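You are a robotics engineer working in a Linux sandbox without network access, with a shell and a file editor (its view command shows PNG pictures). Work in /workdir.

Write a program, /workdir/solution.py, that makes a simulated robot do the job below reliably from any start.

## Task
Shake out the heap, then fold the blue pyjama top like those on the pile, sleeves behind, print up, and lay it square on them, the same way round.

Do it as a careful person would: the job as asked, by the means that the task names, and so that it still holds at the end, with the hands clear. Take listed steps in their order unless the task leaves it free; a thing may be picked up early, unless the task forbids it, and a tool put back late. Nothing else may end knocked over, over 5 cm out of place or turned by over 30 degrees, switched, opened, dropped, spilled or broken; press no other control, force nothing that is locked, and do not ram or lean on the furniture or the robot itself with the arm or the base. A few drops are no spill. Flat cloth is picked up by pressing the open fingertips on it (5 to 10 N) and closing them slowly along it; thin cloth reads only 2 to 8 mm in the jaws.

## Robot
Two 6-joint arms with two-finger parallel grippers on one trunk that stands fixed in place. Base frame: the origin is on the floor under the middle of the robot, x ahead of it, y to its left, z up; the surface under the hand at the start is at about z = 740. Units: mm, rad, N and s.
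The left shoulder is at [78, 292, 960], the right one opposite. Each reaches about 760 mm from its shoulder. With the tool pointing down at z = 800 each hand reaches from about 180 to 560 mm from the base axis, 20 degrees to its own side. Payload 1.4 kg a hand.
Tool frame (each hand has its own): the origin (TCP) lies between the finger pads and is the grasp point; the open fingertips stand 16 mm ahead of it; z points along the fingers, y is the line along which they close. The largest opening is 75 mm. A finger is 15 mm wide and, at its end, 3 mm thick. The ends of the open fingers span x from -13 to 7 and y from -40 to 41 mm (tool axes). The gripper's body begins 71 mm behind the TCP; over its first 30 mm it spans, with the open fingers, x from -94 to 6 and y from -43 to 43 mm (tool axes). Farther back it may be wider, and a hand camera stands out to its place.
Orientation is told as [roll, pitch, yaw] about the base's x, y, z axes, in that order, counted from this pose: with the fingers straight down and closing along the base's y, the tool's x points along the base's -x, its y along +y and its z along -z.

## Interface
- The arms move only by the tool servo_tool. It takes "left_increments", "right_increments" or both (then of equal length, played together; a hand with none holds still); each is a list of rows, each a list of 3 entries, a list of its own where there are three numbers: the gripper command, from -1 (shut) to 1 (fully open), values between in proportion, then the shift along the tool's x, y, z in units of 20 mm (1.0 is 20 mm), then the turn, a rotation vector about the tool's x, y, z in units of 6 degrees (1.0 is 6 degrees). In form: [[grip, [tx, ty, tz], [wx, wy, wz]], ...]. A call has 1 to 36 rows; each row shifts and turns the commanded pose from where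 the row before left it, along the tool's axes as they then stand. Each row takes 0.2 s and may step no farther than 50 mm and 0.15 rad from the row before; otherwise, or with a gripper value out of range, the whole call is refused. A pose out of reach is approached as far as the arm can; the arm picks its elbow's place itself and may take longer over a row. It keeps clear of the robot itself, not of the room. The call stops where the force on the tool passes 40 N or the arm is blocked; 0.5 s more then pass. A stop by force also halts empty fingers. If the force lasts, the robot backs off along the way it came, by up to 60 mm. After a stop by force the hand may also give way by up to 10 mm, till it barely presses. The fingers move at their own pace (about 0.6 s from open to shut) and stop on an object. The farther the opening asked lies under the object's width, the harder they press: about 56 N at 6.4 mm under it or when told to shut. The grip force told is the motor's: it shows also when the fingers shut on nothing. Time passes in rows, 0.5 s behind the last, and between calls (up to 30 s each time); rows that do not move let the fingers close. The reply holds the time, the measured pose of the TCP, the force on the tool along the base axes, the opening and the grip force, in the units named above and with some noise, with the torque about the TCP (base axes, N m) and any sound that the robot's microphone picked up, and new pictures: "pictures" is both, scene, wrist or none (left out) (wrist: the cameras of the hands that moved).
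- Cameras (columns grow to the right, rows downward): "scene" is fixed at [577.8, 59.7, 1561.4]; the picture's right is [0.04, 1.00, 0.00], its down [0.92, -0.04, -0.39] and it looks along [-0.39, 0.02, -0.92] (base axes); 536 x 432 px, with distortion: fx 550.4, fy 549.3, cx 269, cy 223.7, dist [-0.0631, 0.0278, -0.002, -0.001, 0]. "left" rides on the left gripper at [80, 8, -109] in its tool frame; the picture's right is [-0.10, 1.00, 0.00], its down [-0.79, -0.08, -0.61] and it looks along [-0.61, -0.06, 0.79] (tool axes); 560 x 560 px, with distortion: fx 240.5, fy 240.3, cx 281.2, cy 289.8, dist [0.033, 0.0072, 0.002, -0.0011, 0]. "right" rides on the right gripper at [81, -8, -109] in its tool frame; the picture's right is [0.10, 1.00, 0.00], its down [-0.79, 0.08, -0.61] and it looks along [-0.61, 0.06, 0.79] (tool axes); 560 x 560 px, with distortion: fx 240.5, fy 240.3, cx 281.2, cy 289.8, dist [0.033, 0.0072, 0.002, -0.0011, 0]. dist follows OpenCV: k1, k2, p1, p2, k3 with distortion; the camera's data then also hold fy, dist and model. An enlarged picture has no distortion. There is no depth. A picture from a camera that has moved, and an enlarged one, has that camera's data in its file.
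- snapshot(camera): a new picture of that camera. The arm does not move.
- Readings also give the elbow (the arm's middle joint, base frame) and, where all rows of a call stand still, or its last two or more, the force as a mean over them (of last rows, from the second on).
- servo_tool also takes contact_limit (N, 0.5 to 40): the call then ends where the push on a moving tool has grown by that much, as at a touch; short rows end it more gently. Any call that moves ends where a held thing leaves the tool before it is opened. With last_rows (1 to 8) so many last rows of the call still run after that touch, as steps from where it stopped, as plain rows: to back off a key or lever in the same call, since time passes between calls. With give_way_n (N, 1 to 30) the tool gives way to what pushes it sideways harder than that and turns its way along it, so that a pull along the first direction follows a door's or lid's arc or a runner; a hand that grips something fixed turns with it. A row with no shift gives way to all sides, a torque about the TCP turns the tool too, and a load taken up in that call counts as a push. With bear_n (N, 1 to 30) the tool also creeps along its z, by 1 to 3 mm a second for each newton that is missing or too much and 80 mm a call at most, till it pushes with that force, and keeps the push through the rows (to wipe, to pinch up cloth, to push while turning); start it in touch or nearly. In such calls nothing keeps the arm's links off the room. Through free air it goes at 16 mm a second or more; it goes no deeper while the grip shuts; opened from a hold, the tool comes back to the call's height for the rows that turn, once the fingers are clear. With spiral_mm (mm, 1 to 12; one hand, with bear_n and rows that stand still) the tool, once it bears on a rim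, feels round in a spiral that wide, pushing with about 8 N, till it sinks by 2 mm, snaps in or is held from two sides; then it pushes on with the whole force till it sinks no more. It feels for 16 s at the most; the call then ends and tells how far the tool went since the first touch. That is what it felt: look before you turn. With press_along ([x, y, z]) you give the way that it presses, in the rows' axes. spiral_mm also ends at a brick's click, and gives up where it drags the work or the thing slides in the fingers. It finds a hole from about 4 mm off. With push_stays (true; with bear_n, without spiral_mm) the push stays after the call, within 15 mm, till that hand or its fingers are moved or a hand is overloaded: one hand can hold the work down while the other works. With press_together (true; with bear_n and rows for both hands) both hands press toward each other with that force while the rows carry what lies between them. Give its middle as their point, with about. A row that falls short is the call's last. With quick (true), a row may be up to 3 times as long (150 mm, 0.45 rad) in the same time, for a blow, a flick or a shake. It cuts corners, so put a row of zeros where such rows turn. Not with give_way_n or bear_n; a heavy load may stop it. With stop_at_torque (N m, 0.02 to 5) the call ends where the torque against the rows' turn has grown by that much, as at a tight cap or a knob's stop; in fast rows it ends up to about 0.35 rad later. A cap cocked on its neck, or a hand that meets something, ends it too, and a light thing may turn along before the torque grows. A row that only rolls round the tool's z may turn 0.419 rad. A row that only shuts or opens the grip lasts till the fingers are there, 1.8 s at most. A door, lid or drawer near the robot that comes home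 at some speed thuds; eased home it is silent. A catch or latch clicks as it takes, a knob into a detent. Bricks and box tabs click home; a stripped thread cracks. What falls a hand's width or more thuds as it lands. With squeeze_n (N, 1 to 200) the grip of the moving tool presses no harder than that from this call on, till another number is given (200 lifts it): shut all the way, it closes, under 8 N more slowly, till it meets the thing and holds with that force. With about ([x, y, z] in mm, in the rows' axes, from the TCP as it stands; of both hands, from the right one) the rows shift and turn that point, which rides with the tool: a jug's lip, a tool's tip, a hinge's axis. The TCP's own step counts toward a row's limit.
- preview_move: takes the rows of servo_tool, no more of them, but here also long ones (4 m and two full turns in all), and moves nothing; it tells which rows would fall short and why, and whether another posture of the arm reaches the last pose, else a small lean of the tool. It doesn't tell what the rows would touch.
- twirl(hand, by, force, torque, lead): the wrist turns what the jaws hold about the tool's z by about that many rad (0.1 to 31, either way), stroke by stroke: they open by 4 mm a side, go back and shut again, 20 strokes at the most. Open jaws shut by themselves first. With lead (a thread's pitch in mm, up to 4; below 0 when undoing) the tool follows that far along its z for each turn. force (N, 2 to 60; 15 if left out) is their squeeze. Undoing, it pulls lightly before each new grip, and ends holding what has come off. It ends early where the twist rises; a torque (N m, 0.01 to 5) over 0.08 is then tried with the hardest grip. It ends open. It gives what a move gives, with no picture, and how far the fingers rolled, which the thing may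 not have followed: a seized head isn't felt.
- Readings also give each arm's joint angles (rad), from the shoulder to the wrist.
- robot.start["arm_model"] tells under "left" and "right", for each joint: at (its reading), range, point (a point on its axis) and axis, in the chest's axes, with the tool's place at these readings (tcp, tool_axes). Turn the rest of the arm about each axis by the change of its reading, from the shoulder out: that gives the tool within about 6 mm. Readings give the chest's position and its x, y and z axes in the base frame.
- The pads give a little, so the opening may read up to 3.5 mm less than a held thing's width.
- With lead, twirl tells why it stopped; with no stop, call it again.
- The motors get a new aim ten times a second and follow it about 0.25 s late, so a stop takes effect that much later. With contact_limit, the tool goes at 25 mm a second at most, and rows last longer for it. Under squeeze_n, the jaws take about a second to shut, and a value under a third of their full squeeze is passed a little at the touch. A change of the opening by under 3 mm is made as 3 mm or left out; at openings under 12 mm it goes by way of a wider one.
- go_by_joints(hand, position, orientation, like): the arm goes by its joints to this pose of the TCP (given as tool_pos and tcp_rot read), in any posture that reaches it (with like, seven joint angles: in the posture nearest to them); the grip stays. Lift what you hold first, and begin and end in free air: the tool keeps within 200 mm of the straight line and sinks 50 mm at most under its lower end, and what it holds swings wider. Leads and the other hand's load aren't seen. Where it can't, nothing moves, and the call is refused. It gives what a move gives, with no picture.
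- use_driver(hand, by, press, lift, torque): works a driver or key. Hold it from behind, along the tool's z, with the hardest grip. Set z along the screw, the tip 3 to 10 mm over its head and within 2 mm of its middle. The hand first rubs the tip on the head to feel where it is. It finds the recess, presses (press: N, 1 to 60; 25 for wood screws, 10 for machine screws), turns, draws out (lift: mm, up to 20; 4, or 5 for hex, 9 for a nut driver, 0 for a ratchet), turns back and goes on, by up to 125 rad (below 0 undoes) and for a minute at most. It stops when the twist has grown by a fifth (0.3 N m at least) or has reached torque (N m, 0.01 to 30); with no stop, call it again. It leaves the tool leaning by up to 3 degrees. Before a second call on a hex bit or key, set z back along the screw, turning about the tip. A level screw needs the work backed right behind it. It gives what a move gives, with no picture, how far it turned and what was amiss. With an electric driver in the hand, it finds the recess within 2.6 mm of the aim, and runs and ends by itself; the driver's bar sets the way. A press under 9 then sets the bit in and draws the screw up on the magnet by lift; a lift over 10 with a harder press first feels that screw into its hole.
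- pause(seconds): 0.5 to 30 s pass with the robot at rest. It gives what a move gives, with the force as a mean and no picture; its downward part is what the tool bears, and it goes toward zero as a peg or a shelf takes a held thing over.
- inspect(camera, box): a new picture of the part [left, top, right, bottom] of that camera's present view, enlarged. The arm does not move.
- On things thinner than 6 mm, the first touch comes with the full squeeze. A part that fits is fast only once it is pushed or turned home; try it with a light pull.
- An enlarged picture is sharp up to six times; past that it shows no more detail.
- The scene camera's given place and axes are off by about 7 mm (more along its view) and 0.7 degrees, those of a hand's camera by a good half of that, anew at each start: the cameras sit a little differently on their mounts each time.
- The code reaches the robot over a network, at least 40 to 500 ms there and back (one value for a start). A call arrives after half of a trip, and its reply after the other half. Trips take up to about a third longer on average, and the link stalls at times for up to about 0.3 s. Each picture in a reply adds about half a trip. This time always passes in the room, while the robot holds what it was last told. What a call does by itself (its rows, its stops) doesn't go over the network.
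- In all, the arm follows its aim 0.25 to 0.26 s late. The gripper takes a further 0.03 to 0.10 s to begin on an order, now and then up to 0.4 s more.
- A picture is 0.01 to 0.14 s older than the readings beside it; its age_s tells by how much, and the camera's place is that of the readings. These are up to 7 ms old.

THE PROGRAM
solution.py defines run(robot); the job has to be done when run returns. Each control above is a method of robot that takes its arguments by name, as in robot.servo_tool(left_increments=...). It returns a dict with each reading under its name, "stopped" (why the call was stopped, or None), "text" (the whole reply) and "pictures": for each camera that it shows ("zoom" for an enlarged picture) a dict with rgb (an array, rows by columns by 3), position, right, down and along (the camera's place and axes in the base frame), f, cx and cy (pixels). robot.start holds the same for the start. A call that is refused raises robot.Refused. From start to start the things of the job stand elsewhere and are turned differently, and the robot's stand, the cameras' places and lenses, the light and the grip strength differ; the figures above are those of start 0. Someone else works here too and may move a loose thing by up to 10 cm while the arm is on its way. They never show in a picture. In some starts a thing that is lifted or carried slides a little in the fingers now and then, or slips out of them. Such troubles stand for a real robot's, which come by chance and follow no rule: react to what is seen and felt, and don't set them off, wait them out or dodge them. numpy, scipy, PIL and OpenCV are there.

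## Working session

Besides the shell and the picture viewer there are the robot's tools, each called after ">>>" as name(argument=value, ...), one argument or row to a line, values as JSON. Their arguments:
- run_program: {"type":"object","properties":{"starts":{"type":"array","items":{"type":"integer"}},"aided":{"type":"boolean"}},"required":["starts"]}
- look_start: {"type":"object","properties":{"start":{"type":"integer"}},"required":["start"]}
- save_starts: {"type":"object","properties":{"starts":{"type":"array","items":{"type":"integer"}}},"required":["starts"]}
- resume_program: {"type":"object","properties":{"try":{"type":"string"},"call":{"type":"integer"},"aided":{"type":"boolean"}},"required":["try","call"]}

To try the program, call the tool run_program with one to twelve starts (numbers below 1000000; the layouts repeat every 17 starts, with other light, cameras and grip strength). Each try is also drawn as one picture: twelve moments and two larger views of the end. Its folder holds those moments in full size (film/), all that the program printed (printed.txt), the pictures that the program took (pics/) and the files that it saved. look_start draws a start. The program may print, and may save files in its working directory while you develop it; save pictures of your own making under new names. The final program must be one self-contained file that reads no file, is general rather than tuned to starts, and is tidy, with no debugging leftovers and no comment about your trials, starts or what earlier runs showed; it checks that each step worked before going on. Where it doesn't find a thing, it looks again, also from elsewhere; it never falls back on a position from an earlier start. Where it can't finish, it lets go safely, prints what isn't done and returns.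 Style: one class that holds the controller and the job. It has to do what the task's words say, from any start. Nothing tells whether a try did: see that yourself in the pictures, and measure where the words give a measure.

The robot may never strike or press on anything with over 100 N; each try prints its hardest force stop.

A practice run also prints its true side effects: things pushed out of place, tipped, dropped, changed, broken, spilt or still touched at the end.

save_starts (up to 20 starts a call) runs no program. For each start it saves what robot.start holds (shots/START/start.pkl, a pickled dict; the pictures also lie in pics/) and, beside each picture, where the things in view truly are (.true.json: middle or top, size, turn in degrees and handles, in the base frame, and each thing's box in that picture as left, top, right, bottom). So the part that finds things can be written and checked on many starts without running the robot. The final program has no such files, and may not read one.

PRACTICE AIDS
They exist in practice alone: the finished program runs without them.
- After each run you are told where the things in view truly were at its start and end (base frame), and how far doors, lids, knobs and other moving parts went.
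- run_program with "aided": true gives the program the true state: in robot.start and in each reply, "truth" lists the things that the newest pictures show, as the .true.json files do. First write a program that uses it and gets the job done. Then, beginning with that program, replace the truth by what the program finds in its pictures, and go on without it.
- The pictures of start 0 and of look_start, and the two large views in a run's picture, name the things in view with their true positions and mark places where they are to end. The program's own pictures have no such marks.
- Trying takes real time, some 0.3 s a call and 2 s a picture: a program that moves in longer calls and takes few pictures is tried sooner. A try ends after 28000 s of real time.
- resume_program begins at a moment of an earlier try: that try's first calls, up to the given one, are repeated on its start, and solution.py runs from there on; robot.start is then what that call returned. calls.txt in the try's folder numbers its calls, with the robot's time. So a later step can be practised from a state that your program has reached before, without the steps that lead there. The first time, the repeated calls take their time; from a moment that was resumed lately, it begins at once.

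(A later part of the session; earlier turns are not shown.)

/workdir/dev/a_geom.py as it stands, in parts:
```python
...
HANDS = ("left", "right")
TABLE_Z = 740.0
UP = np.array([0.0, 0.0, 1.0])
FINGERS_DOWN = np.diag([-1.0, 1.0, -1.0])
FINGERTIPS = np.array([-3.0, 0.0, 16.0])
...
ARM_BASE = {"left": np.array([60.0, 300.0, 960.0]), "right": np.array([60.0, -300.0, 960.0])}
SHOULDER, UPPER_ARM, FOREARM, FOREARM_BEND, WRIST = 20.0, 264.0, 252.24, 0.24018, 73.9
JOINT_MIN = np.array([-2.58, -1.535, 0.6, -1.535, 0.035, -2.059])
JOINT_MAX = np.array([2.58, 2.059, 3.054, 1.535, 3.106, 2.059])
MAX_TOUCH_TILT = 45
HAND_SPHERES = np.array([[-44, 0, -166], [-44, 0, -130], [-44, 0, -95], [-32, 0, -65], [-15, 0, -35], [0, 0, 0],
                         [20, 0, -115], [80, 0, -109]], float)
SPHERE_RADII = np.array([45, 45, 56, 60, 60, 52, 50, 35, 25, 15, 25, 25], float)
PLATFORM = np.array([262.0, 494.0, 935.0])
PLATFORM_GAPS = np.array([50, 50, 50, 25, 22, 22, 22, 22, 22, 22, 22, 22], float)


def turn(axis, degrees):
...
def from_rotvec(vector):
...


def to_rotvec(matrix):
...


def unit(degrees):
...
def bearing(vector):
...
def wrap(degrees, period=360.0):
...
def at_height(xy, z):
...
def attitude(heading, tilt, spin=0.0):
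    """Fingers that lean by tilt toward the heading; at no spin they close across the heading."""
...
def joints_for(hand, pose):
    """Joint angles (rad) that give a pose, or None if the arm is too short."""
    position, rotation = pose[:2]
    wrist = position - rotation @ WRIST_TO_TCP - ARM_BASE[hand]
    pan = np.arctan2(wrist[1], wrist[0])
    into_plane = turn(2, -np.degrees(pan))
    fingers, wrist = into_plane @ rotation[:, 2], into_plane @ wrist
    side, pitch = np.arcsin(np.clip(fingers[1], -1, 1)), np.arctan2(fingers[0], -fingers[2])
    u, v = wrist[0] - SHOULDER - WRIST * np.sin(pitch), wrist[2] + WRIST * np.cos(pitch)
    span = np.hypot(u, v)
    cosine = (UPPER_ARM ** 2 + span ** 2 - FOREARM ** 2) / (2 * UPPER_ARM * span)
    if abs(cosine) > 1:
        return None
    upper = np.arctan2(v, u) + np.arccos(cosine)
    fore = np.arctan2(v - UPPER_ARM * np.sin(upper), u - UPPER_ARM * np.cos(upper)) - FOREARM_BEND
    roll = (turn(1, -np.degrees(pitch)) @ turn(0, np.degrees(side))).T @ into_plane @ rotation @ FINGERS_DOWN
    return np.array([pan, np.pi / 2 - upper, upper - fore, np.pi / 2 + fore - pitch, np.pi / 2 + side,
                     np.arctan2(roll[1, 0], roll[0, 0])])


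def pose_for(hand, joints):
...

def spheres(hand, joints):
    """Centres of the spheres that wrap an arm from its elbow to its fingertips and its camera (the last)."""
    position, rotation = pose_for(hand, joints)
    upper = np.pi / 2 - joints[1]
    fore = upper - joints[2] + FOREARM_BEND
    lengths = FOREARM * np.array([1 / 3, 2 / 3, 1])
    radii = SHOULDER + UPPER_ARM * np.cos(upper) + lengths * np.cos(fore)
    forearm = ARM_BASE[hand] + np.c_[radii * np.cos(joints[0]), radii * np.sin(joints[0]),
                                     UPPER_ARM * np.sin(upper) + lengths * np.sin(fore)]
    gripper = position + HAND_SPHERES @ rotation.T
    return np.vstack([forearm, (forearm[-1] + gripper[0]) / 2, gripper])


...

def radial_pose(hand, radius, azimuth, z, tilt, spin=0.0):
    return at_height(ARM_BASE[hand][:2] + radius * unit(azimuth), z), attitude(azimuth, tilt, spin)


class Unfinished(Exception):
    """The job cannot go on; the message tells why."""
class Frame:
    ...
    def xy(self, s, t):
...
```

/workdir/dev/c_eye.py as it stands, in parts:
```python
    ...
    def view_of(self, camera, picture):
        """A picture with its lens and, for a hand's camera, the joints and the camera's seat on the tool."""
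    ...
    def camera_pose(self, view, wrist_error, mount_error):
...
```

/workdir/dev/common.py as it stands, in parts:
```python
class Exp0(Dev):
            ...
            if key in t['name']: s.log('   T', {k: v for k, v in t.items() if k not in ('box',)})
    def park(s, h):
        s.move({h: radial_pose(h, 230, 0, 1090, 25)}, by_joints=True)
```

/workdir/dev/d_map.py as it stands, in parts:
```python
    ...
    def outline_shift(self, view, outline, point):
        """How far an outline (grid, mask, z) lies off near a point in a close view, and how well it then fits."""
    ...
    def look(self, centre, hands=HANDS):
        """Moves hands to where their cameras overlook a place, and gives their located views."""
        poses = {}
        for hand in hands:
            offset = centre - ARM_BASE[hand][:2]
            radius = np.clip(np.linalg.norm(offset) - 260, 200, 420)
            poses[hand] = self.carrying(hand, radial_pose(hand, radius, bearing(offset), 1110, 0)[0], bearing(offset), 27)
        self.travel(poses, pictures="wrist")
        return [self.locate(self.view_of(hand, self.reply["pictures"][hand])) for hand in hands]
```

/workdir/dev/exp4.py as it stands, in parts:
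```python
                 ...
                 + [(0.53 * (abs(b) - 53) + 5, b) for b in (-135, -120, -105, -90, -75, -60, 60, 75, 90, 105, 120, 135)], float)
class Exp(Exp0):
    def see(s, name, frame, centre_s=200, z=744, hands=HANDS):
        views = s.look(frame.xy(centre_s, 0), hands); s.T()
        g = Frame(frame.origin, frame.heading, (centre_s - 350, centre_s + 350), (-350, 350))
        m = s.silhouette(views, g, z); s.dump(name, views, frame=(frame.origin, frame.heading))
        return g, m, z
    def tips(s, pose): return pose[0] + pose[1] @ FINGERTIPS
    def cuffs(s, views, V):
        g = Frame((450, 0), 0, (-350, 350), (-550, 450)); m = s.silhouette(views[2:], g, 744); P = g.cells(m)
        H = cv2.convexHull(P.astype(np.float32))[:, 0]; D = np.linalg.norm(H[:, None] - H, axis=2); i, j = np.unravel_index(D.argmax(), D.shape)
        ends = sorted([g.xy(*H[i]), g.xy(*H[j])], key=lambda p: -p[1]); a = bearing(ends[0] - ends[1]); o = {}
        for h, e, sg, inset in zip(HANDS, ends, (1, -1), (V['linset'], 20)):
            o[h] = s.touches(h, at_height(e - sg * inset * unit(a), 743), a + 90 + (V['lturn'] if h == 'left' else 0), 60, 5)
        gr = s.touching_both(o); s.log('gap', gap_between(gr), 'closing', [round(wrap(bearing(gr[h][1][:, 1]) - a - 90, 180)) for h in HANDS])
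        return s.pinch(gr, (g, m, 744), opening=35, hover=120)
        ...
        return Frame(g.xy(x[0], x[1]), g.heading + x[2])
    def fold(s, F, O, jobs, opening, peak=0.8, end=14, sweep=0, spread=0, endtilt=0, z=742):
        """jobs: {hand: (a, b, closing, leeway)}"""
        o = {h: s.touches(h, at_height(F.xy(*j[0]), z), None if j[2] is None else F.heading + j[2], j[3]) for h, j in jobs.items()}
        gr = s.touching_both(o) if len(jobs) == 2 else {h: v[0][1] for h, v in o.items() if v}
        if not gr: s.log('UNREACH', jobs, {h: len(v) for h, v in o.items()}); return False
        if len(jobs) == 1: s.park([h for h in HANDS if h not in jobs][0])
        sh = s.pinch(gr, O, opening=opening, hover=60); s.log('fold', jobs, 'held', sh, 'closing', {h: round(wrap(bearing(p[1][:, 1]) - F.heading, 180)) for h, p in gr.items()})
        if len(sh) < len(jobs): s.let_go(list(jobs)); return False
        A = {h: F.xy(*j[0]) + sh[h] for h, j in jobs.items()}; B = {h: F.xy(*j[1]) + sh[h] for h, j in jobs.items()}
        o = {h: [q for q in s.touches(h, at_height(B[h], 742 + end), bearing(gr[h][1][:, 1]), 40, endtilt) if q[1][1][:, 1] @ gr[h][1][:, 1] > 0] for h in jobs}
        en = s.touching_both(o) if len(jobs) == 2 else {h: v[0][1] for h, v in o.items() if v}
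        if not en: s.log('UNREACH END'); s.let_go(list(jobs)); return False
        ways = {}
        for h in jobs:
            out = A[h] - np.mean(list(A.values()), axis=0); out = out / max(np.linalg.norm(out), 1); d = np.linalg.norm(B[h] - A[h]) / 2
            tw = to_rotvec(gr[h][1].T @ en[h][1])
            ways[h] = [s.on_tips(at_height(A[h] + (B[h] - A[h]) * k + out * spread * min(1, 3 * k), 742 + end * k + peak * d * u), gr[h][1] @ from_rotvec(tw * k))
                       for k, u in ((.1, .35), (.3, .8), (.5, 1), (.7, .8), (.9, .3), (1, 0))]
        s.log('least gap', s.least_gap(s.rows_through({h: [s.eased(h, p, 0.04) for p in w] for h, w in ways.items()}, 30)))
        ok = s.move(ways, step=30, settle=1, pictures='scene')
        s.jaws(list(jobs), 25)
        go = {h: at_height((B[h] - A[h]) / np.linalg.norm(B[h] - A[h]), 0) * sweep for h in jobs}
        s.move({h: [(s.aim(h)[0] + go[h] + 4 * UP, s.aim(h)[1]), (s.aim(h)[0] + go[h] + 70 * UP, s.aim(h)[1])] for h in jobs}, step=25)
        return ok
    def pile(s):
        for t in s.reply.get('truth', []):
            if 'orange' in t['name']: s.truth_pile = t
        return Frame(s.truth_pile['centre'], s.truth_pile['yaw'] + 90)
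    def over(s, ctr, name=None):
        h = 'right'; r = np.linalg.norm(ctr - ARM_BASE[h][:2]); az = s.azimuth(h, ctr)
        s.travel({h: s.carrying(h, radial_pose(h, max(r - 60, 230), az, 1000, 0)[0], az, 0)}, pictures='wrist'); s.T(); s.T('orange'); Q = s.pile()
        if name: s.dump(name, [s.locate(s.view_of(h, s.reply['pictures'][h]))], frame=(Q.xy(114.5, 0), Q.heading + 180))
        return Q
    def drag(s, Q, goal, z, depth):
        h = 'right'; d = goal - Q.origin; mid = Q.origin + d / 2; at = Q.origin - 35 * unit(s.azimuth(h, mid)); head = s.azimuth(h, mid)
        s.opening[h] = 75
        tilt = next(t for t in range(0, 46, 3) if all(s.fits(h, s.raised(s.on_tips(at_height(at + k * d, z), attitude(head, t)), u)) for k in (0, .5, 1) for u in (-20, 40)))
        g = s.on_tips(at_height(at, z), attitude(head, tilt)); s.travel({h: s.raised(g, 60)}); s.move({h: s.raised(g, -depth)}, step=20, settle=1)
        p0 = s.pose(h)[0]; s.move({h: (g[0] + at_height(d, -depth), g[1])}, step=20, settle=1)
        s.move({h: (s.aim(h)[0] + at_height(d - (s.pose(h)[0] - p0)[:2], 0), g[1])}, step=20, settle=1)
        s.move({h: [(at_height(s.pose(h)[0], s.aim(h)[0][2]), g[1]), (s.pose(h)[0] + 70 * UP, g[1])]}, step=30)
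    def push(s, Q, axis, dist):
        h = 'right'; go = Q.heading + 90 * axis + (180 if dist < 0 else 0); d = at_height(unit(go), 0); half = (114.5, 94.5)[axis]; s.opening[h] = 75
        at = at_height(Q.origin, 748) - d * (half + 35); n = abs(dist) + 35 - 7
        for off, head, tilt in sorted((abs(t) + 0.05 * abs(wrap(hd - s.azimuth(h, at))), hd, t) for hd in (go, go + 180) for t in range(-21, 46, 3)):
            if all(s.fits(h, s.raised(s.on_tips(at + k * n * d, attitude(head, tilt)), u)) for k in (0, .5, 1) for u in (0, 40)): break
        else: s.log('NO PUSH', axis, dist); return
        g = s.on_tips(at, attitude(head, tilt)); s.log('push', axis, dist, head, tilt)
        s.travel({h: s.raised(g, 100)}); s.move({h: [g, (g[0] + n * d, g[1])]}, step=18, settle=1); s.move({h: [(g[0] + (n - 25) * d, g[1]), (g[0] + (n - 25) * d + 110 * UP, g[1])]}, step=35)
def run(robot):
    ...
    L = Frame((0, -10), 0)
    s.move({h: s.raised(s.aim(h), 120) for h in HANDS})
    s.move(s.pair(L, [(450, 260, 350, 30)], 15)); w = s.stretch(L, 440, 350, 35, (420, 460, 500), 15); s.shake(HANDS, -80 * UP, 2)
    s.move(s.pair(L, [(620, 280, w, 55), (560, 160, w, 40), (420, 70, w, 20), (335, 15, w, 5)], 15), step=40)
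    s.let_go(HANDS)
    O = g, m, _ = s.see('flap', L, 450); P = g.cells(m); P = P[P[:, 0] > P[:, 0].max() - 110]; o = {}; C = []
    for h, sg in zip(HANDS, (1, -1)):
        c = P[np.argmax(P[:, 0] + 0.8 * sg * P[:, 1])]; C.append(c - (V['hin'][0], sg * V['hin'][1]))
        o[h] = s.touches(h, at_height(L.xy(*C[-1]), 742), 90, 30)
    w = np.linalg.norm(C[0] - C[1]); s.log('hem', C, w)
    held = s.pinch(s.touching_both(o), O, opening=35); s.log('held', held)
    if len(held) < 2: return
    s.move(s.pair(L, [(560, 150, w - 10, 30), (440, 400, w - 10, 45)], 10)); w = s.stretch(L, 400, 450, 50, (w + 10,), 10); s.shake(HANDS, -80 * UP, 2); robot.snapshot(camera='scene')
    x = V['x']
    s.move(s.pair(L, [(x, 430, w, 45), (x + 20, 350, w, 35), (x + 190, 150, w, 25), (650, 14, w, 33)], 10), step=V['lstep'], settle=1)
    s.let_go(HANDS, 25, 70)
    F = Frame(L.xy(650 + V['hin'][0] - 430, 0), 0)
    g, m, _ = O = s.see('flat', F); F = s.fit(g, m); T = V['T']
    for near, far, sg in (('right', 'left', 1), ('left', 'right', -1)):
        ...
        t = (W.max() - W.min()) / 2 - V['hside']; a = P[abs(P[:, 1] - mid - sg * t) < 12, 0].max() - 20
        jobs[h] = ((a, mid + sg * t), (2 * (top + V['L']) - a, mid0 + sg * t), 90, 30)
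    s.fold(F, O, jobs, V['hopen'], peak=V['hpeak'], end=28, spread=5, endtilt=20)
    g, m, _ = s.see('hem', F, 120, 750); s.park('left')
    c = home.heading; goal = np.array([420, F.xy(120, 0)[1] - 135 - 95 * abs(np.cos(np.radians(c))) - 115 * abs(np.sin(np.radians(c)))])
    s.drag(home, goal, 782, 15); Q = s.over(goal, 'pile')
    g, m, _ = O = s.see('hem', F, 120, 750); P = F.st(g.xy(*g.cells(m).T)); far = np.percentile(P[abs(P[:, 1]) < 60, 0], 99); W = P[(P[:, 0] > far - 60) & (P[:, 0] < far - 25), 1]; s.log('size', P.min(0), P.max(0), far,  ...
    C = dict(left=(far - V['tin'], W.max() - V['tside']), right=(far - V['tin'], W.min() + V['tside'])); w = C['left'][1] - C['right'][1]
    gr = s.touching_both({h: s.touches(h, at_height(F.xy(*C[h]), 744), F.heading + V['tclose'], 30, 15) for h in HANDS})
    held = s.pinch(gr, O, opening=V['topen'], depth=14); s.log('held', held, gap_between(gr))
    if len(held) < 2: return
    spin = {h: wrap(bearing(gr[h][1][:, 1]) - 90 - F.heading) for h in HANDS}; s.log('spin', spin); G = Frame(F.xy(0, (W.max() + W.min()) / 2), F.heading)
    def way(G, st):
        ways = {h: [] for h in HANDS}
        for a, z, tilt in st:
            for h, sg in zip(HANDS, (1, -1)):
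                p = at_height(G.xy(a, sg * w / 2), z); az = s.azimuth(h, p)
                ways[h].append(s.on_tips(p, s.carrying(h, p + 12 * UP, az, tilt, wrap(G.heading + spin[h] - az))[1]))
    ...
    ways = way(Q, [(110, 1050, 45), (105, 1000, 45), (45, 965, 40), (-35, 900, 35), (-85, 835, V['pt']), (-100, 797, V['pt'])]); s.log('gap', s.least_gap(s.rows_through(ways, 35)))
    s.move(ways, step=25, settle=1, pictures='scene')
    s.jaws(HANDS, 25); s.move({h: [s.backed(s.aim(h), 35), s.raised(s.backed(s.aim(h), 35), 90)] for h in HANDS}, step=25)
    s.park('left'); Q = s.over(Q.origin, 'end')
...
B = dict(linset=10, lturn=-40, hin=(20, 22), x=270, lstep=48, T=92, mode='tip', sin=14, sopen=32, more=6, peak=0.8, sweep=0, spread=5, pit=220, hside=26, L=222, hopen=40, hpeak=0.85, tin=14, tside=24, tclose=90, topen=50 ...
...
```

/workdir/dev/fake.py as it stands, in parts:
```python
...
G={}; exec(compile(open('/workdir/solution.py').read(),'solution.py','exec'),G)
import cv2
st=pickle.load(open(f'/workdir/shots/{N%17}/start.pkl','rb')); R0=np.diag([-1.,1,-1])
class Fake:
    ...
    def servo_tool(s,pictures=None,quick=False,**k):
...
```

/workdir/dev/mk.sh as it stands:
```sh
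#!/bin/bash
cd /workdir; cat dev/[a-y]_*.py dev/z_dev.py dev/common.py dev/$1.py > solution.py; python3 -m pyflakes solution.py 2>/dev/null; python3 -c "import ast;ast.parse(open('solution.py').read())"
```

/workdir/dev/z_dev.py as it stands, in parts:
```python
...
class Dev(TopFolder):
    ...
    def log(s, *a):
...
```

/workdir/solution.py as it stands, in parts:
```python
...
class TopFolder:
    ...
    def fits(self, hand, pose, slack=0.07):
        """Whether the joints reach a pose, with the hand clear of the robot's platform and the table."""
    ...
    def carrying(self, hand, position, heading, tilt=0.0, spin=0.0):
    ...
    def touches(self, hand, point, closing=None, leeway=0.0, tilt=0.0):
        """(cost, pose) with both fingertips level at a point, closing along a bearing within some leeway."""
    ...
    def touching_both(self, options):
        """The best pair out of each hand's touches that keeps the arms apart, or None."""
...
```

```bash
cd /workdir; mkdir -p old; cp -r dev old/dev_ctx2; python3 - <<'E'
p='/workdir/dev/a_geom.py'; t=open(p).read()
t=t.replace('''    """Joint angles (rad) that give a pose, or None if the arm is too short."""''','''    """Joint angles (rad) that give a pose; where the arm is too short, the elbow's lies far beyond its range."""''')
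t=t.replace('''    if abs(cosine) > 1:
        return None
    upper = np.arctan2(v, u) + np.arccos(cosine)
    fore = np.arctan2(v - UPPER_ARM * np.sin(upper), u - UPPER_ARM * np.cos(upper)) - FOREARM_BEND
''','''    upper = np.arctan2(v, u) + np.arccos(np.clip(cosine, -1, 1))
    fore = np.arctan2(v - UPPER_ARM * np.sin(upper), u - UPPER_ARM * np.cos(upper)) - FOREARM_BEND
    lacking = max(span - UPPER_ARM - FOREARM, 0) / 50
''')
t=t.replace("np.array([pan, np.pi / 2 - upper, upper - fore, np.pi / 2 + fore - pitch, np.pi / 2 + side,","np.array([pan, np.pi / 2 - upper, upper - fore - lacking, np.pi / 2 + fore - pitch, np.pi / 2 + side,")
a=t.index("def spheres("); b=t.index("def radial_pose")
t=t[:a]+'''def spheres(hand, pose, joints):
    """Centres of the spheres that wrap an arm from its elbow to its fingertips and its camera (the last)."""
    upper = np.pi / 2 - joints[1]
    fore = upper - joints[2] + FOREARM_BEND
    lengths = FOREARM * np.array([1 / 3, 2 / 3, 1])
    radii = SHOULDER + UPPER_ARM * np.cos(upper) + lengths * np.cos(fore)
    forearm = ARM_BASE[hand] + np.array([radii * np.cos(joints[0]), radii * np.sin(joints[0]),
                                         UPPER_ARM * np.sin(upper) + lengths * np.sin(fore)]).T
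    gripper = pose[0] + HAND_SPHERES @ pose[1].T
    return np.vstack([forearm, (forearm[-1] + gripper[0]) / 2, gripper])


def sphere_gaps(left, right):
    return np.linalg.norm(left[:, None] - right, axis=2) - SPHERE_RADII[:, None] - SPHERE_RADII


def gap_between(poses):
    """The free space between the two arms at {hand: pose}."""
    return float(sphere_gaps(*(spheres(hand, poses[hand], joints_for(hand, poses[hand])) for hand in HANDS)).min())


def tips_of(pose):
    return pose[0] + pose[1] @ FINGERTIPS


def on_tips(point, rotation):
    """The pose whose lowest fingertip edge is at a point."""
    return np.array(point, float) - rotation @ FINGERTIPS + UP * 9 * abs(rotation[2, 0]), rotation


def raised(pose, height):
    return pose[0] + UP * height, pose[1]


def backed(pose, distance):
    return pose[0] - distance * pose[1][:, 2], pose[1]


def azimuth(hand, point):
    return bearing(np.asarray(point)[:2] - ARM_BASE[hand][:2])


'''+t[b:]
t=t.replace("MAX_TOUCH_TILT = 45\n","")
t=t.replace("PLATFORM_GAPS = np.array([50, 50, 50, 25, 22, 22, 22, 22, 22, 22, 22, 22], float)\n","PLATFORM_GAPS = np.array([50, 50, 50, 25, 22, 22, 22, 22, 22, 22, 22, 22], float)\nTABLE_GAPS = np.array([50, 50, 60, 60, 60, 55, 50, 42, 25, -99, 25, 26], float)\n")
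open(p,'w').write(t)
E
cat > dev/b_arm.py <<'E'


class TopFolder:
    """The controller of both arms and their cameras, and the folding job."""

    def __init__(self, robot):
        self.robot = robot
        self.reply = robot.start
        self.wrist_error = {hand: np.zeros(6) for hand in HANDS}
        self.mount_error = {hand: np.zeros(3) for hand in HANDS}
        self.seat_error = {hand: np.zeros(3) for hand in HANDS}
        self.opening = {hand: float(self.reply[hand + "_finger_gap"]) for hand in HANDS}
        self.sent = {hand: self.read_pose(hand) for hand in HANDS}
        self.white = {}
        self.room_yaw = None
        self.table = None

    # ------------------------------------------------------------------ postures

    def read_pose(self, hand):
        rotation = Rotation.from_euler("xyz", self.reply[hand + "_tcp_rot"]).as_matrix() @ FINGERS_DOWN
        return np.array(self.reply[hand + "_tool_pos"], float), rotation

    def shifted(self, hand, pose, sign):
        """Turns a pose as read into the true one (sign 1), or a true one into its reading (sign -1)."""
        joints = joints_for(hand, pose)
        return pose_for(hand, joints + sign * self.wrist_error[hand]) if joints[2] > FOREARM_BEND else pose[:2]

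    def pose(self, hand):
        return self.shifted(hand, self.read_pose(hand), 1)

    def aim(self, hand):
        return self.shifted(hand, self.sent[hand], 1)

    def strains(self, poses, floor=TABLE_Z):
        """By how much poses (about mm) pass the margins kept from the joints' ends, the platform and the table.

        The second result tells how far the two arms come inside the margin between them.
        """
        own, centres = [], {}
        for hand, pose in poses.items():
            joints = joints_for(hand, pose)
            centres[hand] = spheres(hand, pose, joints)
            joints = joints - self.wrist_error[hand]
            outside = np.maximum(np.abs(centres[hand][:, :2]) - PLATFORM[:2], 0)
            clear = np.sqrt((outside ** 2).sum(axis=1) + (centres[hand][:, 2] - PLATFORM[2]) ** 2)
            own += [(0.1 - np.minimum(joints - JOINT_MIN, JOINT_MAX - joints)) * 120, PLATFORM_GAPS - clear,
                    TABLE_GAPS + floor - centres[hand][:, 2]]
        mutual = 55 - sphere_gaps(centres["left"], centres["right"]).min(axis=1) if len(poses) == 2 else np.zeros(1)
        return np.maximum(np.concatenate(own), 0), np.maximum(mutual, 0)

    def arranged(self, points, wishes, guesses=None, twist=15.0, lean=25.0, level=1.0, floor=TABLE_Z, rises=(0,)):
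        """Poses with the fingertips at points that fit the arms, turned as near to the wished rotations as can be.

        twist and lean tell by how many degrees they may readily differ; level, how far (sine) the closing line may
        slope. Gives the cost and the poses; the cost is infinite where they do not fit.
        """
        hands, guesses = list(points), guesses or wishes

        def poses_of(values):
            return {hand: on_tips(points[hand], from_rotvec(values[3 * index:][:3]) @ guesses[hand])
                    for index, hand in enumerate(hands)}

        def misfit(values):
            poses = poses_of(values)
            parts = [values / 1.2]
            for rise in rises:
                own, mutual = self.strains({hand: raised(pose, rise) for hand, pose in poses.items()}, floor)
                parts += [own, mutual / 14]
            for hand, (_, rotation) in poses.items():
                turned = wrap(bearing(rotation[:, 1]) - bearing(wishes[hand][:, 1]))
                parts += [[turned / twist, rotation[2, 1] / level], (rotation - wishes[hand])[:, 2] / np.radians(lean)]
            return np.concatenate(parts)

        fit = least_squares(misfit, np.zeros(3 * len(hands)), x_scale=0.3, ftol=1e-3, xtol=1e-3, max_nfev=40)
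        poses = poses_of(fit.x)
        own, mutual = self.strains(poses, floor)
        return (fit.cost if own.max() < 7 and mutual.max() < 50 else np.inf), poses

    def eased(self, hand, pose):
        """The pose, leant and turned as far as the arm needs to fit."""
        if self.strains({hand: pose})[0].max() < 7:
            return pose
        point = tips_of(pose) - UP * 9 * abs(pose[1][2, 0])
        cost, poses = self.arranged({hand: point}, {hand: pose[1]})
        if np.isinf(cost):
            raise Unfinished("a place is out of the %s arm's reach" % hand)
        return poses[hand]

    # ------------------------------------------------------------------ moves

    def play(self, paths, **options):
        """Plays lists of (position, rotation, opening), one entry a row; tells whether all of it was done."""
        count = len(next(iter(paths.values())))
        if count > 36:
            return (self.play({hand: path[:count // 2] for hand, path in paths.items()}, **options)
                    and self.play({hand: path[count // 2:] for hand, path in paths.items()}, **options))
        ends, rows = {}, {}
        for hand, path in paths.items():
            position, rotation = self.sent[hand]
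            rows[hand + "_increments"] = steps = []
            for entry in path:
                next_position, next_rotation = self.shifted(hand, entry, -1)
                steps.append([float(np.clip(entry[2] / 37.5 - 1, -1, 1)),
                              (rotation.T @ (next_position - position) / 20).tolist(),
                              (to_rotvec(rotation.T @ next_rotation) / np.radians(6)).tolist()])
                position, rotation = next_position, next_rotation
            ends[hand] = position, rotation
        self.reply = self.robot.servo_tool(**rows, **options)
        done = not self.reply["stopped"] and "out of reach" not in self.reply["text"]
        for hand, path in paths.items():
            self.sent[hand] = ends[hand] if done else self.read_pose(hand)
            self.opening[hand] = path[-1][2]
        return done

    @staticmethod
    def between(hand, start, end, count, by_joints):
        shares = np.arange(1, count + 1) / count
        if by_joints:
            first, last = joints_for(hand, start), joints_for(hand, end)
            return [pose_for(hand, first + (last - first) * share) for share in shares]
        twist = to_rotvec(start[1].T @ end[1])
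        return [(start[0] + (end[0] - start[0]) * share, start[1] @ from_rotvec(twist * share)) for share in shares]

    def rows_through(self, ways, step, by_joints=False, max_turn=0.135):
        """Cuts equally long lists of poses into rows that the hands can play together."""
        paths = {hand: [] for hand in ways}
        here = {hand: self.aim(hand) for hand in ways}
        for index in range(len(next(iter(ways.values())))):
            count = 1
            while True:
                legs = {hand: self.between(hand, here[hand], ways[hand][index], count, by_joints) for hand in ways}
                need = max(max(np.linalg.norm(b[0] - a[0]) / step, np.linalg.norm(to_rotvec(a[1].T @ b[1])) / max_turn)
                           for hand, leg in legs.items() for a, b in zip([here[hand]] + leg, leg))
                if need <= 1:
                    break
                if count > 100:
                    raise Unfinished("there is no smooth way to a pose")
                count = max(count + 1, int(count * need))
            for hand, leg in legs.items():
                paths[hand] += [pose + (self.opening[hand],) for pose in leg]
                here[hand] = leg[-1]
        return paths

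    def move(self, ways, step=45.0, by_joints=False, settle=0, **options):
        """Moves hands through poses ({hand: pose or list of poses}), then rests for some rows."""
        ways = {hand: [self.eased(hand, pose) for pose in (way if isinstance(way, list) else [way])]
                for hand, way in ways.items()}
        paths = self.rows_through(ways, step, by_joints, 0.4 if options.get("quick") else 0.135)
        return self.play({hand: path + path[-1:] * settle for hand, path in paths.items()}, **options)

    def least_gap(self, paths):
        """The least free space between the arms along paths; a hand that has none stands still."""
        count = len(next(iter(paths.values())))
        return min(gap_between({hand: paths[hand][row] if hand in paths else self.aim(hand) for hand in HANDS})
                   for row in range(count))

    def travel(self, poses, **options):
        """Moves free hands to poses by their joints: together, or one after the other where that is safer."""
        ways = {hand: [self.eased(hand, pose)] for hand, pose in poses.items()}
        if len(poses) == 2:
            plans = [ways] + [{hand: (way if hand == first else [self.aim(hand)]) + way for hand, way in ways.items()}
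                              for first in HANDS]
            ways = max(plans, key=lambda plan: min(self.least_gap(self.rows_through(plan, 45, True)), 45) // 5)
        return self.move(ways, by_joints=True, settle=1, **options)

    def jaws(self, hands, opening):
        return self.play({hand: [self.aim(hand) + (opening,)] for hand in hands})

    def holds(self, hand):
        return self.reply[hand + "_finger_gap"] > 0.7

    def park(self, hand):
        self.travel({hand: radial_pose(hand, 230, 0, 1090, 25)})

E
cat > dev/e_hand.py <<'E'

    # ---------------------------------------------------------------- grasps

    def grasps_at(self, points, closings, twist=15.0, tilt=5.0, floor=TABLE_Z):
        """Poses with level fingertips at points that close about along bearings (None: any), or None."""
        choices = []
        for hand, point in points.items():
            outward = azimuth(hand, point)
            off = 0.0 if closings[hand] is None else wrap(closings[hand] - 90 - outward, 180)
            offs = [off] + ([off - np.sign(off) * 180] if abs(off) > 60 else [])
            choices.append([(attitude(outward + off, tilt), attitude(outward + off / 2, 20)) for off in offs])
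        options = [self.arranged(points, *({hand: own[part] for hand, own in zip(points, choice)} for part in (0, 1)),
                                 twist=twist, level=0.04, floor=floor, rises=(0, 50))
                   for choice in itertools.product(*choices)]
        cost, poses = min(options, key=lambda option: option[0])
        return poses if np.isfinite(cost) else None

    def ways_through(self, stations, turned=0.0, floor=TABLE_Z, twist=15.0):
        """Poses through stations ({hand: fingertip point}, tilt) for hands that turn their load by so many degrees."""
        last = {hand: self.aim(hand)[1] for hand in stations[0][0]}
        closings = {hand: bearing(rotation[:, 1]) + turned for hand, rotation in last.items()}
        ways = {hand: [] for hand in last}
        for points, tilt in stations:
            wishes = {hand: attitude(azimuth(hand, point), tilt, closings[hand] - 90 - azimuth(hand, point))
                      for hand, point in points.items()}
            cost, poses = self.arranged(points, wishes, last, twist=twist, floor=floor)
            if np.isinf(cost):
                raise Unfinished("the arms cannot carry the top along its way")
            for hand, pose in poses.items():
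                ways[hand].append(pose)
                last[hand] = pose[1]
        return ways

    def close_view(self, hand):
        view = self.view_of(hand, self.reply["pictures"][hand])
        view["position"], view["rotation"] = self.camera_pose(view, self.wrist_error[hand], self.mount_error[hand])
        return view

    def pinch(self, grasps, outline, opening=40.0, hover=70.0, depth=12.0):
        """Presses the open fingertips on cloth and closes them along it, after a close look at its outline.

        Gives, for each hand that holds cloth, the shift by which the look corrected its place.
        """
        for hand in grasps:
            self.opening[hand] = opening
        if not self.travel({hand: raised(pose, hover) for hand, pose in grasps.items()}, pictures="wrist"):
            return {}
        shifts, above = {}, {}
        for hand, (position, rotation) in grasps.items():
            shifts[hand], match = self.outline_shift(self.close_view(hand), outline, tips_of(grasps[hand]))
            above[hand] = position + at_height(shifts[hand], 22), rotation
            self.note("shift", hand, shifts[hand], round(match, 2))
        if not self.move(above, step=30, settle=2):
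            return {}
        paths = {}
        for hand in grasps:
            position, rotation = self.aim(hand)
            aim = position + 0.7 * np.clip(position - self.pose(hand)[0], -12, 12) - UP * 22
            paths[hand] = [(aim - UP * sink, rotation, opening) for sink in (-4, 0.5 * depth, depth, depth)]
            paths[hand].append((aim - UP * depth, rotation, 0.0))
        self.play(paths)
        return {hand: shifts[hand] for hand in grasps if self.holds(hand)}

    def let_go(self, hands, opening=30.0, rise=70.0):
        self.jaws(hands, opening)
        self.move({hand: raised(self.aim(hand), rise) for hand in hands})

    def shake(self, hands, stroke, times):
        aims = {hand: self.aim(hand) for hand in hands}
        self.play({hand: [(position + share * stroke, rotation, 0.0) for share in [1, 0] * times]
                   for hand, (position, rotation) in aims.items()}, quick=True)

    @staticmethod
    def abreast(frame, stations):
        """Stations of both hands side by side, from (s, height over the table, distance apart, tilt) in a frame."""
        return [({hand: at_height(frame.xy(s, side * width / 2), TABLE_Z + height) for hand, side in zip(HANDS, (1, -1))},
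                 tilt) for s, height, width, tilt in stations]

    def pair(self, frame, stations, toe_in=0.0):
        """Poses of both hands abreast that lean along a frame's heading, turned toward each other by toe_in."""
        ways = {hand: [] for hand in HANDS}
        for points, tilt in self.abreast(frame, stations):
            for hand, side in zip(HANDS, (1, -1)):
                ways[hand].append(self.eased(hand, on_tips(points[hand], attitude(frame.heading - side * toe_in, tilt))))
        return ways
E
python3 - <<'E'
p='/workdir/dev/a_geom.py'; t=open(p).read()
t=t.replace('import cv2\n','import itertools\n\nimport cv2\n',1); open(p,'w').write(t)
p='/workdir/dev/d_map.py'; t=open(p).read()
t=t.replace("poses[hand] = self.carrying(hand, radial_pose(hand, radius, bearing(offset), 1110, 0)[0], bearing(offset), 27)","poses[hand] = radial_pose(hand, radius, bearing(offset), 1110, 27)")
open(p,'w').write(t)
p='/workdir/dev/common.py'; t=open(p).read()
t=t[:t.index("    def park(")]; open(p,'w').write(t)
p='/workdir/dev/exp4.py'; t=open(p).read()
for f in ('raised','backed','on_tips','azimuth'): t=t.replace('s.'+f+'(',f+'(')
t=t.replace('s.tips(','tips_of(').replace("    def tips(s, pose): return pose[0] + pose[1] @ FINGERTIPS\n","")
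t=t.replace("""            o[h] = s.touches(h, at_height(e - sg * inset * unit(a), 743), a + 90 + (V['lturn'] if h == 'left' else 0), 60, 5)
        gr = s.touching_both(o);""","""            o[h] = at_height(e - sg * inset * unit(a), 743)
        gr = s.grasps_at(o, dict(left=a + 90 + V['lturn'], right=a + 90), 20);""")
a=t.index("    def fold("); b=t.index("    def pile(")
t=t[:a]+'''    def fold(s, F, O, jobs, opening, peak=0.8, end=14, sweep=0, spread=0, endtilt=10, z=742):
        """jobs: {hand: (a, b, closing, leeway)}"""
        gr = s.grasps_at({h: at_height(F.xy(*j[0]), z) for h, j in jobs.items()}, {h: None if j[2] is None else F.heading + j[2] for h, j in jobs.items()}, 25)
        if not gr: s.log('UNREACH', jobs); return False
        if len(jobs) == 1: s.park([h for h in HANDS if h not in jobs][0])
        sh = s.pinch(gr, O, opening=opening, hover=60); s.log('fold', {h: np.round(j[:2]).tolist() for h, j in jobs.items()}, 'held', sh, 'closing/tilt/level', {h: (round(wrap(bearing(p[1][:, 1]) - F.heading, 180)), round(np.degrees(np.arccos(-p[1][2, 2]))), round(57 * p[1][2, 1])) for h, p in gr.items()}, len(gr) > 1 and gap_between(gr))
        if len(sh) < len(jobs): s.let_go(list(jobs)); return False
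        A = {h: F.xy(*j[0]) + sh[h] for h, j in jobs.items()}; B = {h: F.xy(*j[1]) + sh[h] for h, j in jobs.items()}
        out = {h: A[h] - np.mean(list(A.values()), axis=0) for h in A}; out = {h: o / max(np.linalg.norm(o), 1) for h, o in out.items()}
        ways = s.ways_through([({h: at_height(A[h] + (B[h] - A[h]) * k + out[h] * spread * min(1, 3 * k), 742 + end * k + peak * np.linalg.norm(B[h] - A[h]) / 2 * u) for h in jobs}, endtilt)
                               for k, u in ((.1, .35), (.3, .8), (.5, 1), (.7, .8), (.9, .3), (1, 0))], twist=25)
        s.log('least gap', s.least_gap(s.rows_through(ways, 30)))
        ok = s.move(ways, step=30, settle=1, pictures='scene')
        s.jaws(list(jobs), 25)
        go = {h: at_height((B[h] - A[h]) / np.linalg.norm(B[h] - A[h]), 0) * sweep for h in jobs}
        s.move({h: [(s.aim(h)[0] + go[h] + 4 * UP, s.aim(h)[1]), (s.aim(h)[0] + go[h] + 70 * UP, s.aim(h)[1])] for h in jobs}, step=25)
        return ok
'''+t[b:]
t=t.replace("s.travel({h: s.carrying(h, radial_pose(h, max(r - 60, 230), az, 1000, 0)[0], az, 0)}, pictures='wrist')","s.travel({h: radial_pose(h, max(r - 60, 260), az, 1000, 0)}, pictures='wrist')")
t=t.replace("s.fits(h, ","s.ok(h, ").replace("class Exp(Exp0):\n","class Exp(Exp0):\n    def ok(s, h, p): return s.strains({h: p})[0].max() < 4\n")
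t=t.replace("for u in (-20, 40)))","for u in (-20, 0)))").replace("for u in (0, 40)): break","for u in (0,)): break")
t=t.replace("o[h] = s.touches(h, at_height(L.xy(*C[-1]), 742), 90, 30)","o[h] = at_height(L.xy(*C[-1]), 742)").replace("s.pinch(s.touching_both(o), O, opening=35)","s.pinch(s.grasps_at(o, dict(left=90, right=90), 25), O, opening=35)")
t=t.replace("gr = s.touching_both({h: s.touches(h, at_height(F.xy(*C[h]), 744), F.heading + V['tclose'], 30, 15) for h in HANDS})","gr = s.grasps_at({h: at_height(F.xy(*C[h]), 744) for h in HANDS}, dict(left=F.heading + V['tclose'], right=F.heading - V['tclose']), 20, 15)")
a=t.index("    def way(G, st):"); b=t.index("    s.move(ways, step=25, settle=1, pictures='scene')\n    s.jaws(HANDS, 25)")
t=t[:a]+'''    ways = s.ways_through(s.abreast(G, [(far - 40, 100, w, 20), (far - 110, 210, w, 25), (far - 130, 320, w, 30)]), twist=25); s.log('gap', s.least_gap(s.rows_through(ways, 35))); s.move(ways, step=35, settle=1, pictures='scene')
    ways = s.ways_through(s.abreast(Q, [(110, 310, w, 45), (105, 260, w, 45), (45, 225, w, 40), (-35, 160, w, 35), (-85, 95, w, V['pt']), (-100, 57, w, V['pt'])]), wrap(Q.heading - F.heading), twist=25); s.log('gap', s.least_gap(s.rows_through(ways, 35)), 'end closing', [round(wrap(bearing(ways[h][-1][1][:, 1]) - 90 - Q.heading)) for h in HANDS])
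'''+t[b:]
open(p,'w').write(t)
E
dev/mk.sh exp4; for n in 3 11 22 14; do OMP_NUM_THREADS=1 python3 dev/fake.py $n 2>&1 | tail -5; grep -E "gap|UNREACH|fold|push|PUSH|spin" tmp/dry_start$n/log.txt | cut -c1-330 | sed 's/np.float64//g; s/held.*closing.tilt.level//'; tail -2 tmp/dry_start$n/log.txt; done
```

```text
    ways = {hand: [self.eased(hand, pose) for pose in (way if isinstance(way, list) else [way])]
                   ~~~~~~~~~~^^^^^^^^^^^^
  File "solution.py", line 261, in eased
    raise Unfinished("a place is out of the %s arm's reach" % hand)
Unfinished: a place is out of the left arm's reach
gap 85.8303549811572 closing [-37, -24]
fold {'left': [[402.0, 138.0], [402.0, 40.0]], 'right': [[135.0, 200.0], [135.0, -16.0]]}  {'left': (62, 35, 0), 'right': (-36, 41, 0)} 64.14897169532856
least gap 50.09350850234563
fold {'right': [[402.0, -138.0], [402.0, -40.0]], 'left': [[134.0, -202.0], [134.0, 18.0]]}  {'right': (-78, 33, 0), 'left': (24, 45, 0)} 66.64707744849827
least gap 51.13419939877306
fold {'left': [[408.0, 68.0], [40.0, 68.0]], 'right': [[406.0, -68.0], [42.0, -68.0]]}  {'left': (75, 36, 0), 'right': (-76, 34, 0)} 52.78529200289117
least gap 53.559236790572214
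t 95.4 real 5 [''] | l [273  68 787] e[0 0 0] F[0 0 0] g3 | r [275 -87 787] e[0 0 0] F[ 0  0 -1] g3
t 96.1 real 5 [''] | l [273  68 787] e[0 0 0] F[0 0 0] g25.0 | r [275 -87 787] e[0 0 0] F[ 0  0 -1] g25.0
    ways = {hand: [self.eased(hand, pose) for pose in (way if isinstance(way, list) else [way])]
                   ~~~~~~~~~~^^^^^^^^^^^^
  File "solution.py", line 261, in eased
    raise Unfinished("a place is out of the %s arm's reach" % hand)
Unfinished: a place is out of the left arm's reach
gap 85.8303549811572 closing [-37, -24]
fold {'left': [[402.0, 138.0], [402.0, 40.0]], 'right': [[220.0, 138.0], [220.0, 40.0]]}  {'left': (64, 30, 0), 'right': (-40, 38, 0)} 53.507062494375575
least gap 52.23083663101811
fold {'left': [[136.0, 202.0], [135.0, -18.0]]}  {'left': (89, 7, 0)} False
least gap 251.17733847675788
fold {'right': [[402.0, -138.0], [402.0, -40.0]], 'left': [[220.0, -138.0], [220.0, -40.0]]}  {'right': (-66, 29, 1), 'left': (40, 39, 0)} 51.73428382104504
least gap 50.51924429240236
fold {'right': [[134.0, -204.0], [134.0, 20.0]]}  {'right': (-89, 7, 0)} False
least gap 266.8046746703146
fold {'left': [[408.0, 68.0], [40.0, 68.0]], 'right': [[406.0, -68.0], [42.0, -68.0]]}  {'left': (75, 36, 0), 'right': (-76, 34, 0)} 52.78529200289117
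least gap 53.55923678739981
t 129.0 real 7 [''] | l [273  68 787] e[0 0 0] F[ 0 -1  0] g3 | r [275 -87 787] e[0 0 0] F[-2  0 -1] g3
t 129.7 real 7 [''] | l [273  68 787] e[0 0 0] F[ 0 -1  0] g25.0 | r [275 -87 787] e[0 0 0] F[-2  0 -1] g25.0
    ways = {hand: [self.eased(hand, pose) for pose in (way if isinstance(way, list) else [way])]
                   ~~~~~~~~~~^^^^^^^^^^^^
  File "solution.py", line 261, in eased
    raise Unfinished("a place is out of the %s arm's reach" % hand)
Unfinished: a place is out of the left arm's reach
gap 85.8303549811572 closing [-37, -24]
fold {'left': [[402.0, 138.0], [402.0, 40.0]], 'right': [[180.0, 138.0], [180.0, 40.0]]}  {'left': (79, 30, 0), 'right': (-37, 36, 0)} 54.34828266175741
least gap 51.92981629723596
fold {'left': [[136.0, 202.0], [135.0, -18.0]]}  {'left': (89, 7, 0)} False
least gap 251.17733849231445
fold {'right': [[402.0, -138.0], [402.0, -40.0]], 'left': [[180.0, -138.0], [180.0, -40.0]]}  {'right': (-81, 29, 0), 'left': (35, 38, 0)} 54.70794568216769
least gap 53.0331157949785
fold {'right': [[134.0, -204.0], [134.0, 20.0]]}  {'right': (-89, 7, 0)} False
least gap 266.8046746804084
fold {'left': [[408.0, 68.0], [40.0, 68.0]], 'right': [[406.0, -68.0], [42.0, -68.0]]}  {'left': (75, 36, 0), 'right': (-76, 34, 0)} 52.78529200289117
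least gap 53.55923679118473
t 129.8 real 7 [''] | l [273  68 787] e[0 0 0] F[0 0 0] g3 | r [275 -87 787] e[0 0 0] F[0 0 1] g3
t 130.5 real 7 [''] | l [273  68 787] e[0 0 0] F[0 0 0] g25.0 | r [275 -87 787] e[0 0 0] F[0 0 1] g25.0
    ways = {hand: [self.eased(hand, pose) for pose in (way if isinstance(way, list) else [way])]
                   ~~~~~~~~~~^^^^^^^^^^^^
  File "solution.py", line 261, in eased
    raise Unfinished("a place is out of the %s arm's reach" % hand)
Unfinished: a place is out of the left arm's reach
gap 85.8303549811572 closing [-37, -24]
fold {'left': [[402.0, 138.0], [402.0, 40.0]], 'right': [[135.0, 200.0], [135.0, -16.0]]}  {'left': (62, 35, 0), 'right': (-36, 41, 0)} 64.14897169532856
least gap 50.55483201164529
fold {'right': [[402.0, -138.0], [402.0, -40.0]], 'left': [[134.0, -202.0], [134.0, 18.0]]}  {'right': (-78, 33, 0), 'left': (24, 45, 0)} 66.64707744849827
least gap 52.221183613658866
fold {'left': [[408.0, 68.0], [40.0, 68.0]], 'right': [[406.0, -68.0], [42.0, -68.0]]}  {'left': (75, 36, 0), 'right': (-76, 34, 0)} 52.78529200289117
least gap 53.55923678782213
t 95.2 real 5 [''] | l [273  68 787] e[0 0 0] F[1 1 0] g3 | r [275 -87 787] e[0 0 0] F[1 0 0] g3
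t 95.9 real 5 [''] | l [273  68 787] e[0 0 0] F[1 1 0] g25.0 | r [275 -87 787] e[0 0 0] F[1 0 0] g25.0
```

```bash
cd /workdir; python3 - <<'E'
p='/workdir/dev/b_arm.py'; t=open(p).read()
t=t.replace('''            outside = np.maximum(np.abs(centres[hand][:, :2]) - PLATFORM[:2], 0)
            clear = np.sqrt((outside ** 2).sum(axis=1) + (centres[hand][:, 2] - PLATFORM[2]) ** 2)
''','''            beyond = np.abs(centres[hand][:, :2]) - PLATFORM[:2]
            clear = np.sqrt((np.maximum(beyond, 0) ** 2).sum(axis=1) + (centres[hand][:, 2] - PLATFORM[2]) ** 2)
            clear += 0.6 * np.clip(beyond.max(axis=1), -60, 0)
''')
open(p,'w').write(t)
E
dev/mk.sh exp4; for n in 3 11 22 14; do OMP_NUM_THREADS=1 python3 dev/fake.py $n 2>&1 | tail -8; grep -E "^gap|UNREACH|push|PUSH|spin" tmp/dry_start$n/log.txt | cut -c1-330 | sed 's/np.float64//g; s/held.*closing.tilt.level//'; tail -2 tmp/dry_start$n/log.txt; done
```

```text
3 ok t 169
gap 85.8303549811572 closing [-37, -24]
spin {'left': (1.4852946509547564), 'right': (4.923173137075963)}
gap 53.71515722265272
gap 51.26811353578887 end closing [-5, -4]
push 1 -285.6014429137779 424 0
push 0 142.6349368719075 -26 0
   T {'name': 'orange', 'centre': [np.float64(420.0), np.float64(-280.7760826459193)], 'yaw': -116}
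home [ 423. -600.] -26
11 ok t 202
gap 85.8303549811572 closing [-37, -24]
spin {'left': (-87.86964090380125), 'right': (87.78900996205687)}
gap 53.128391325903436
gap 52.43702990981208 end closing [-77, 81]
push 1 -285.6014429137779 424 0
push 0 142.6349368719075 -26 0
   T {'name': 'orange', 'centre': [np.float64(420.0), np.float64(-280.7760826459193)], 'yaw': -116}
home [ 423. -600.] -26
22 ok t 202
gap 85.8303549811572 closing [-37, -24]
spin {'left': (-87.85529892208638), 'right': (87.77527180073116)}
gap 53.128549790735605
gap 52.43689388894967 end closing [-77, 81]
push 1 -285.6014429137779 424 0
push 0 142.6349368719075 -26 0
   T {'name': 'orange', 'centre': [np.float64(420.0), np.float64(-280.7760826459193)], 'yaw': -116}
home [ 423. -600.] -26
14 ok t 155
gap 85.8303549811572 closing [-37, -24]
spin {'left': (-44.96847770227697), 'right': (44.896139727931455)}
gap 53.89429129436658
gap 54.612514007551425 end closing [-42, 50]
   T {'name': 'orange', 'centre': [np.float64(423.0), np.float64(-600.0)], 'yaw': -116}
home [ 423. -600.] -26
```

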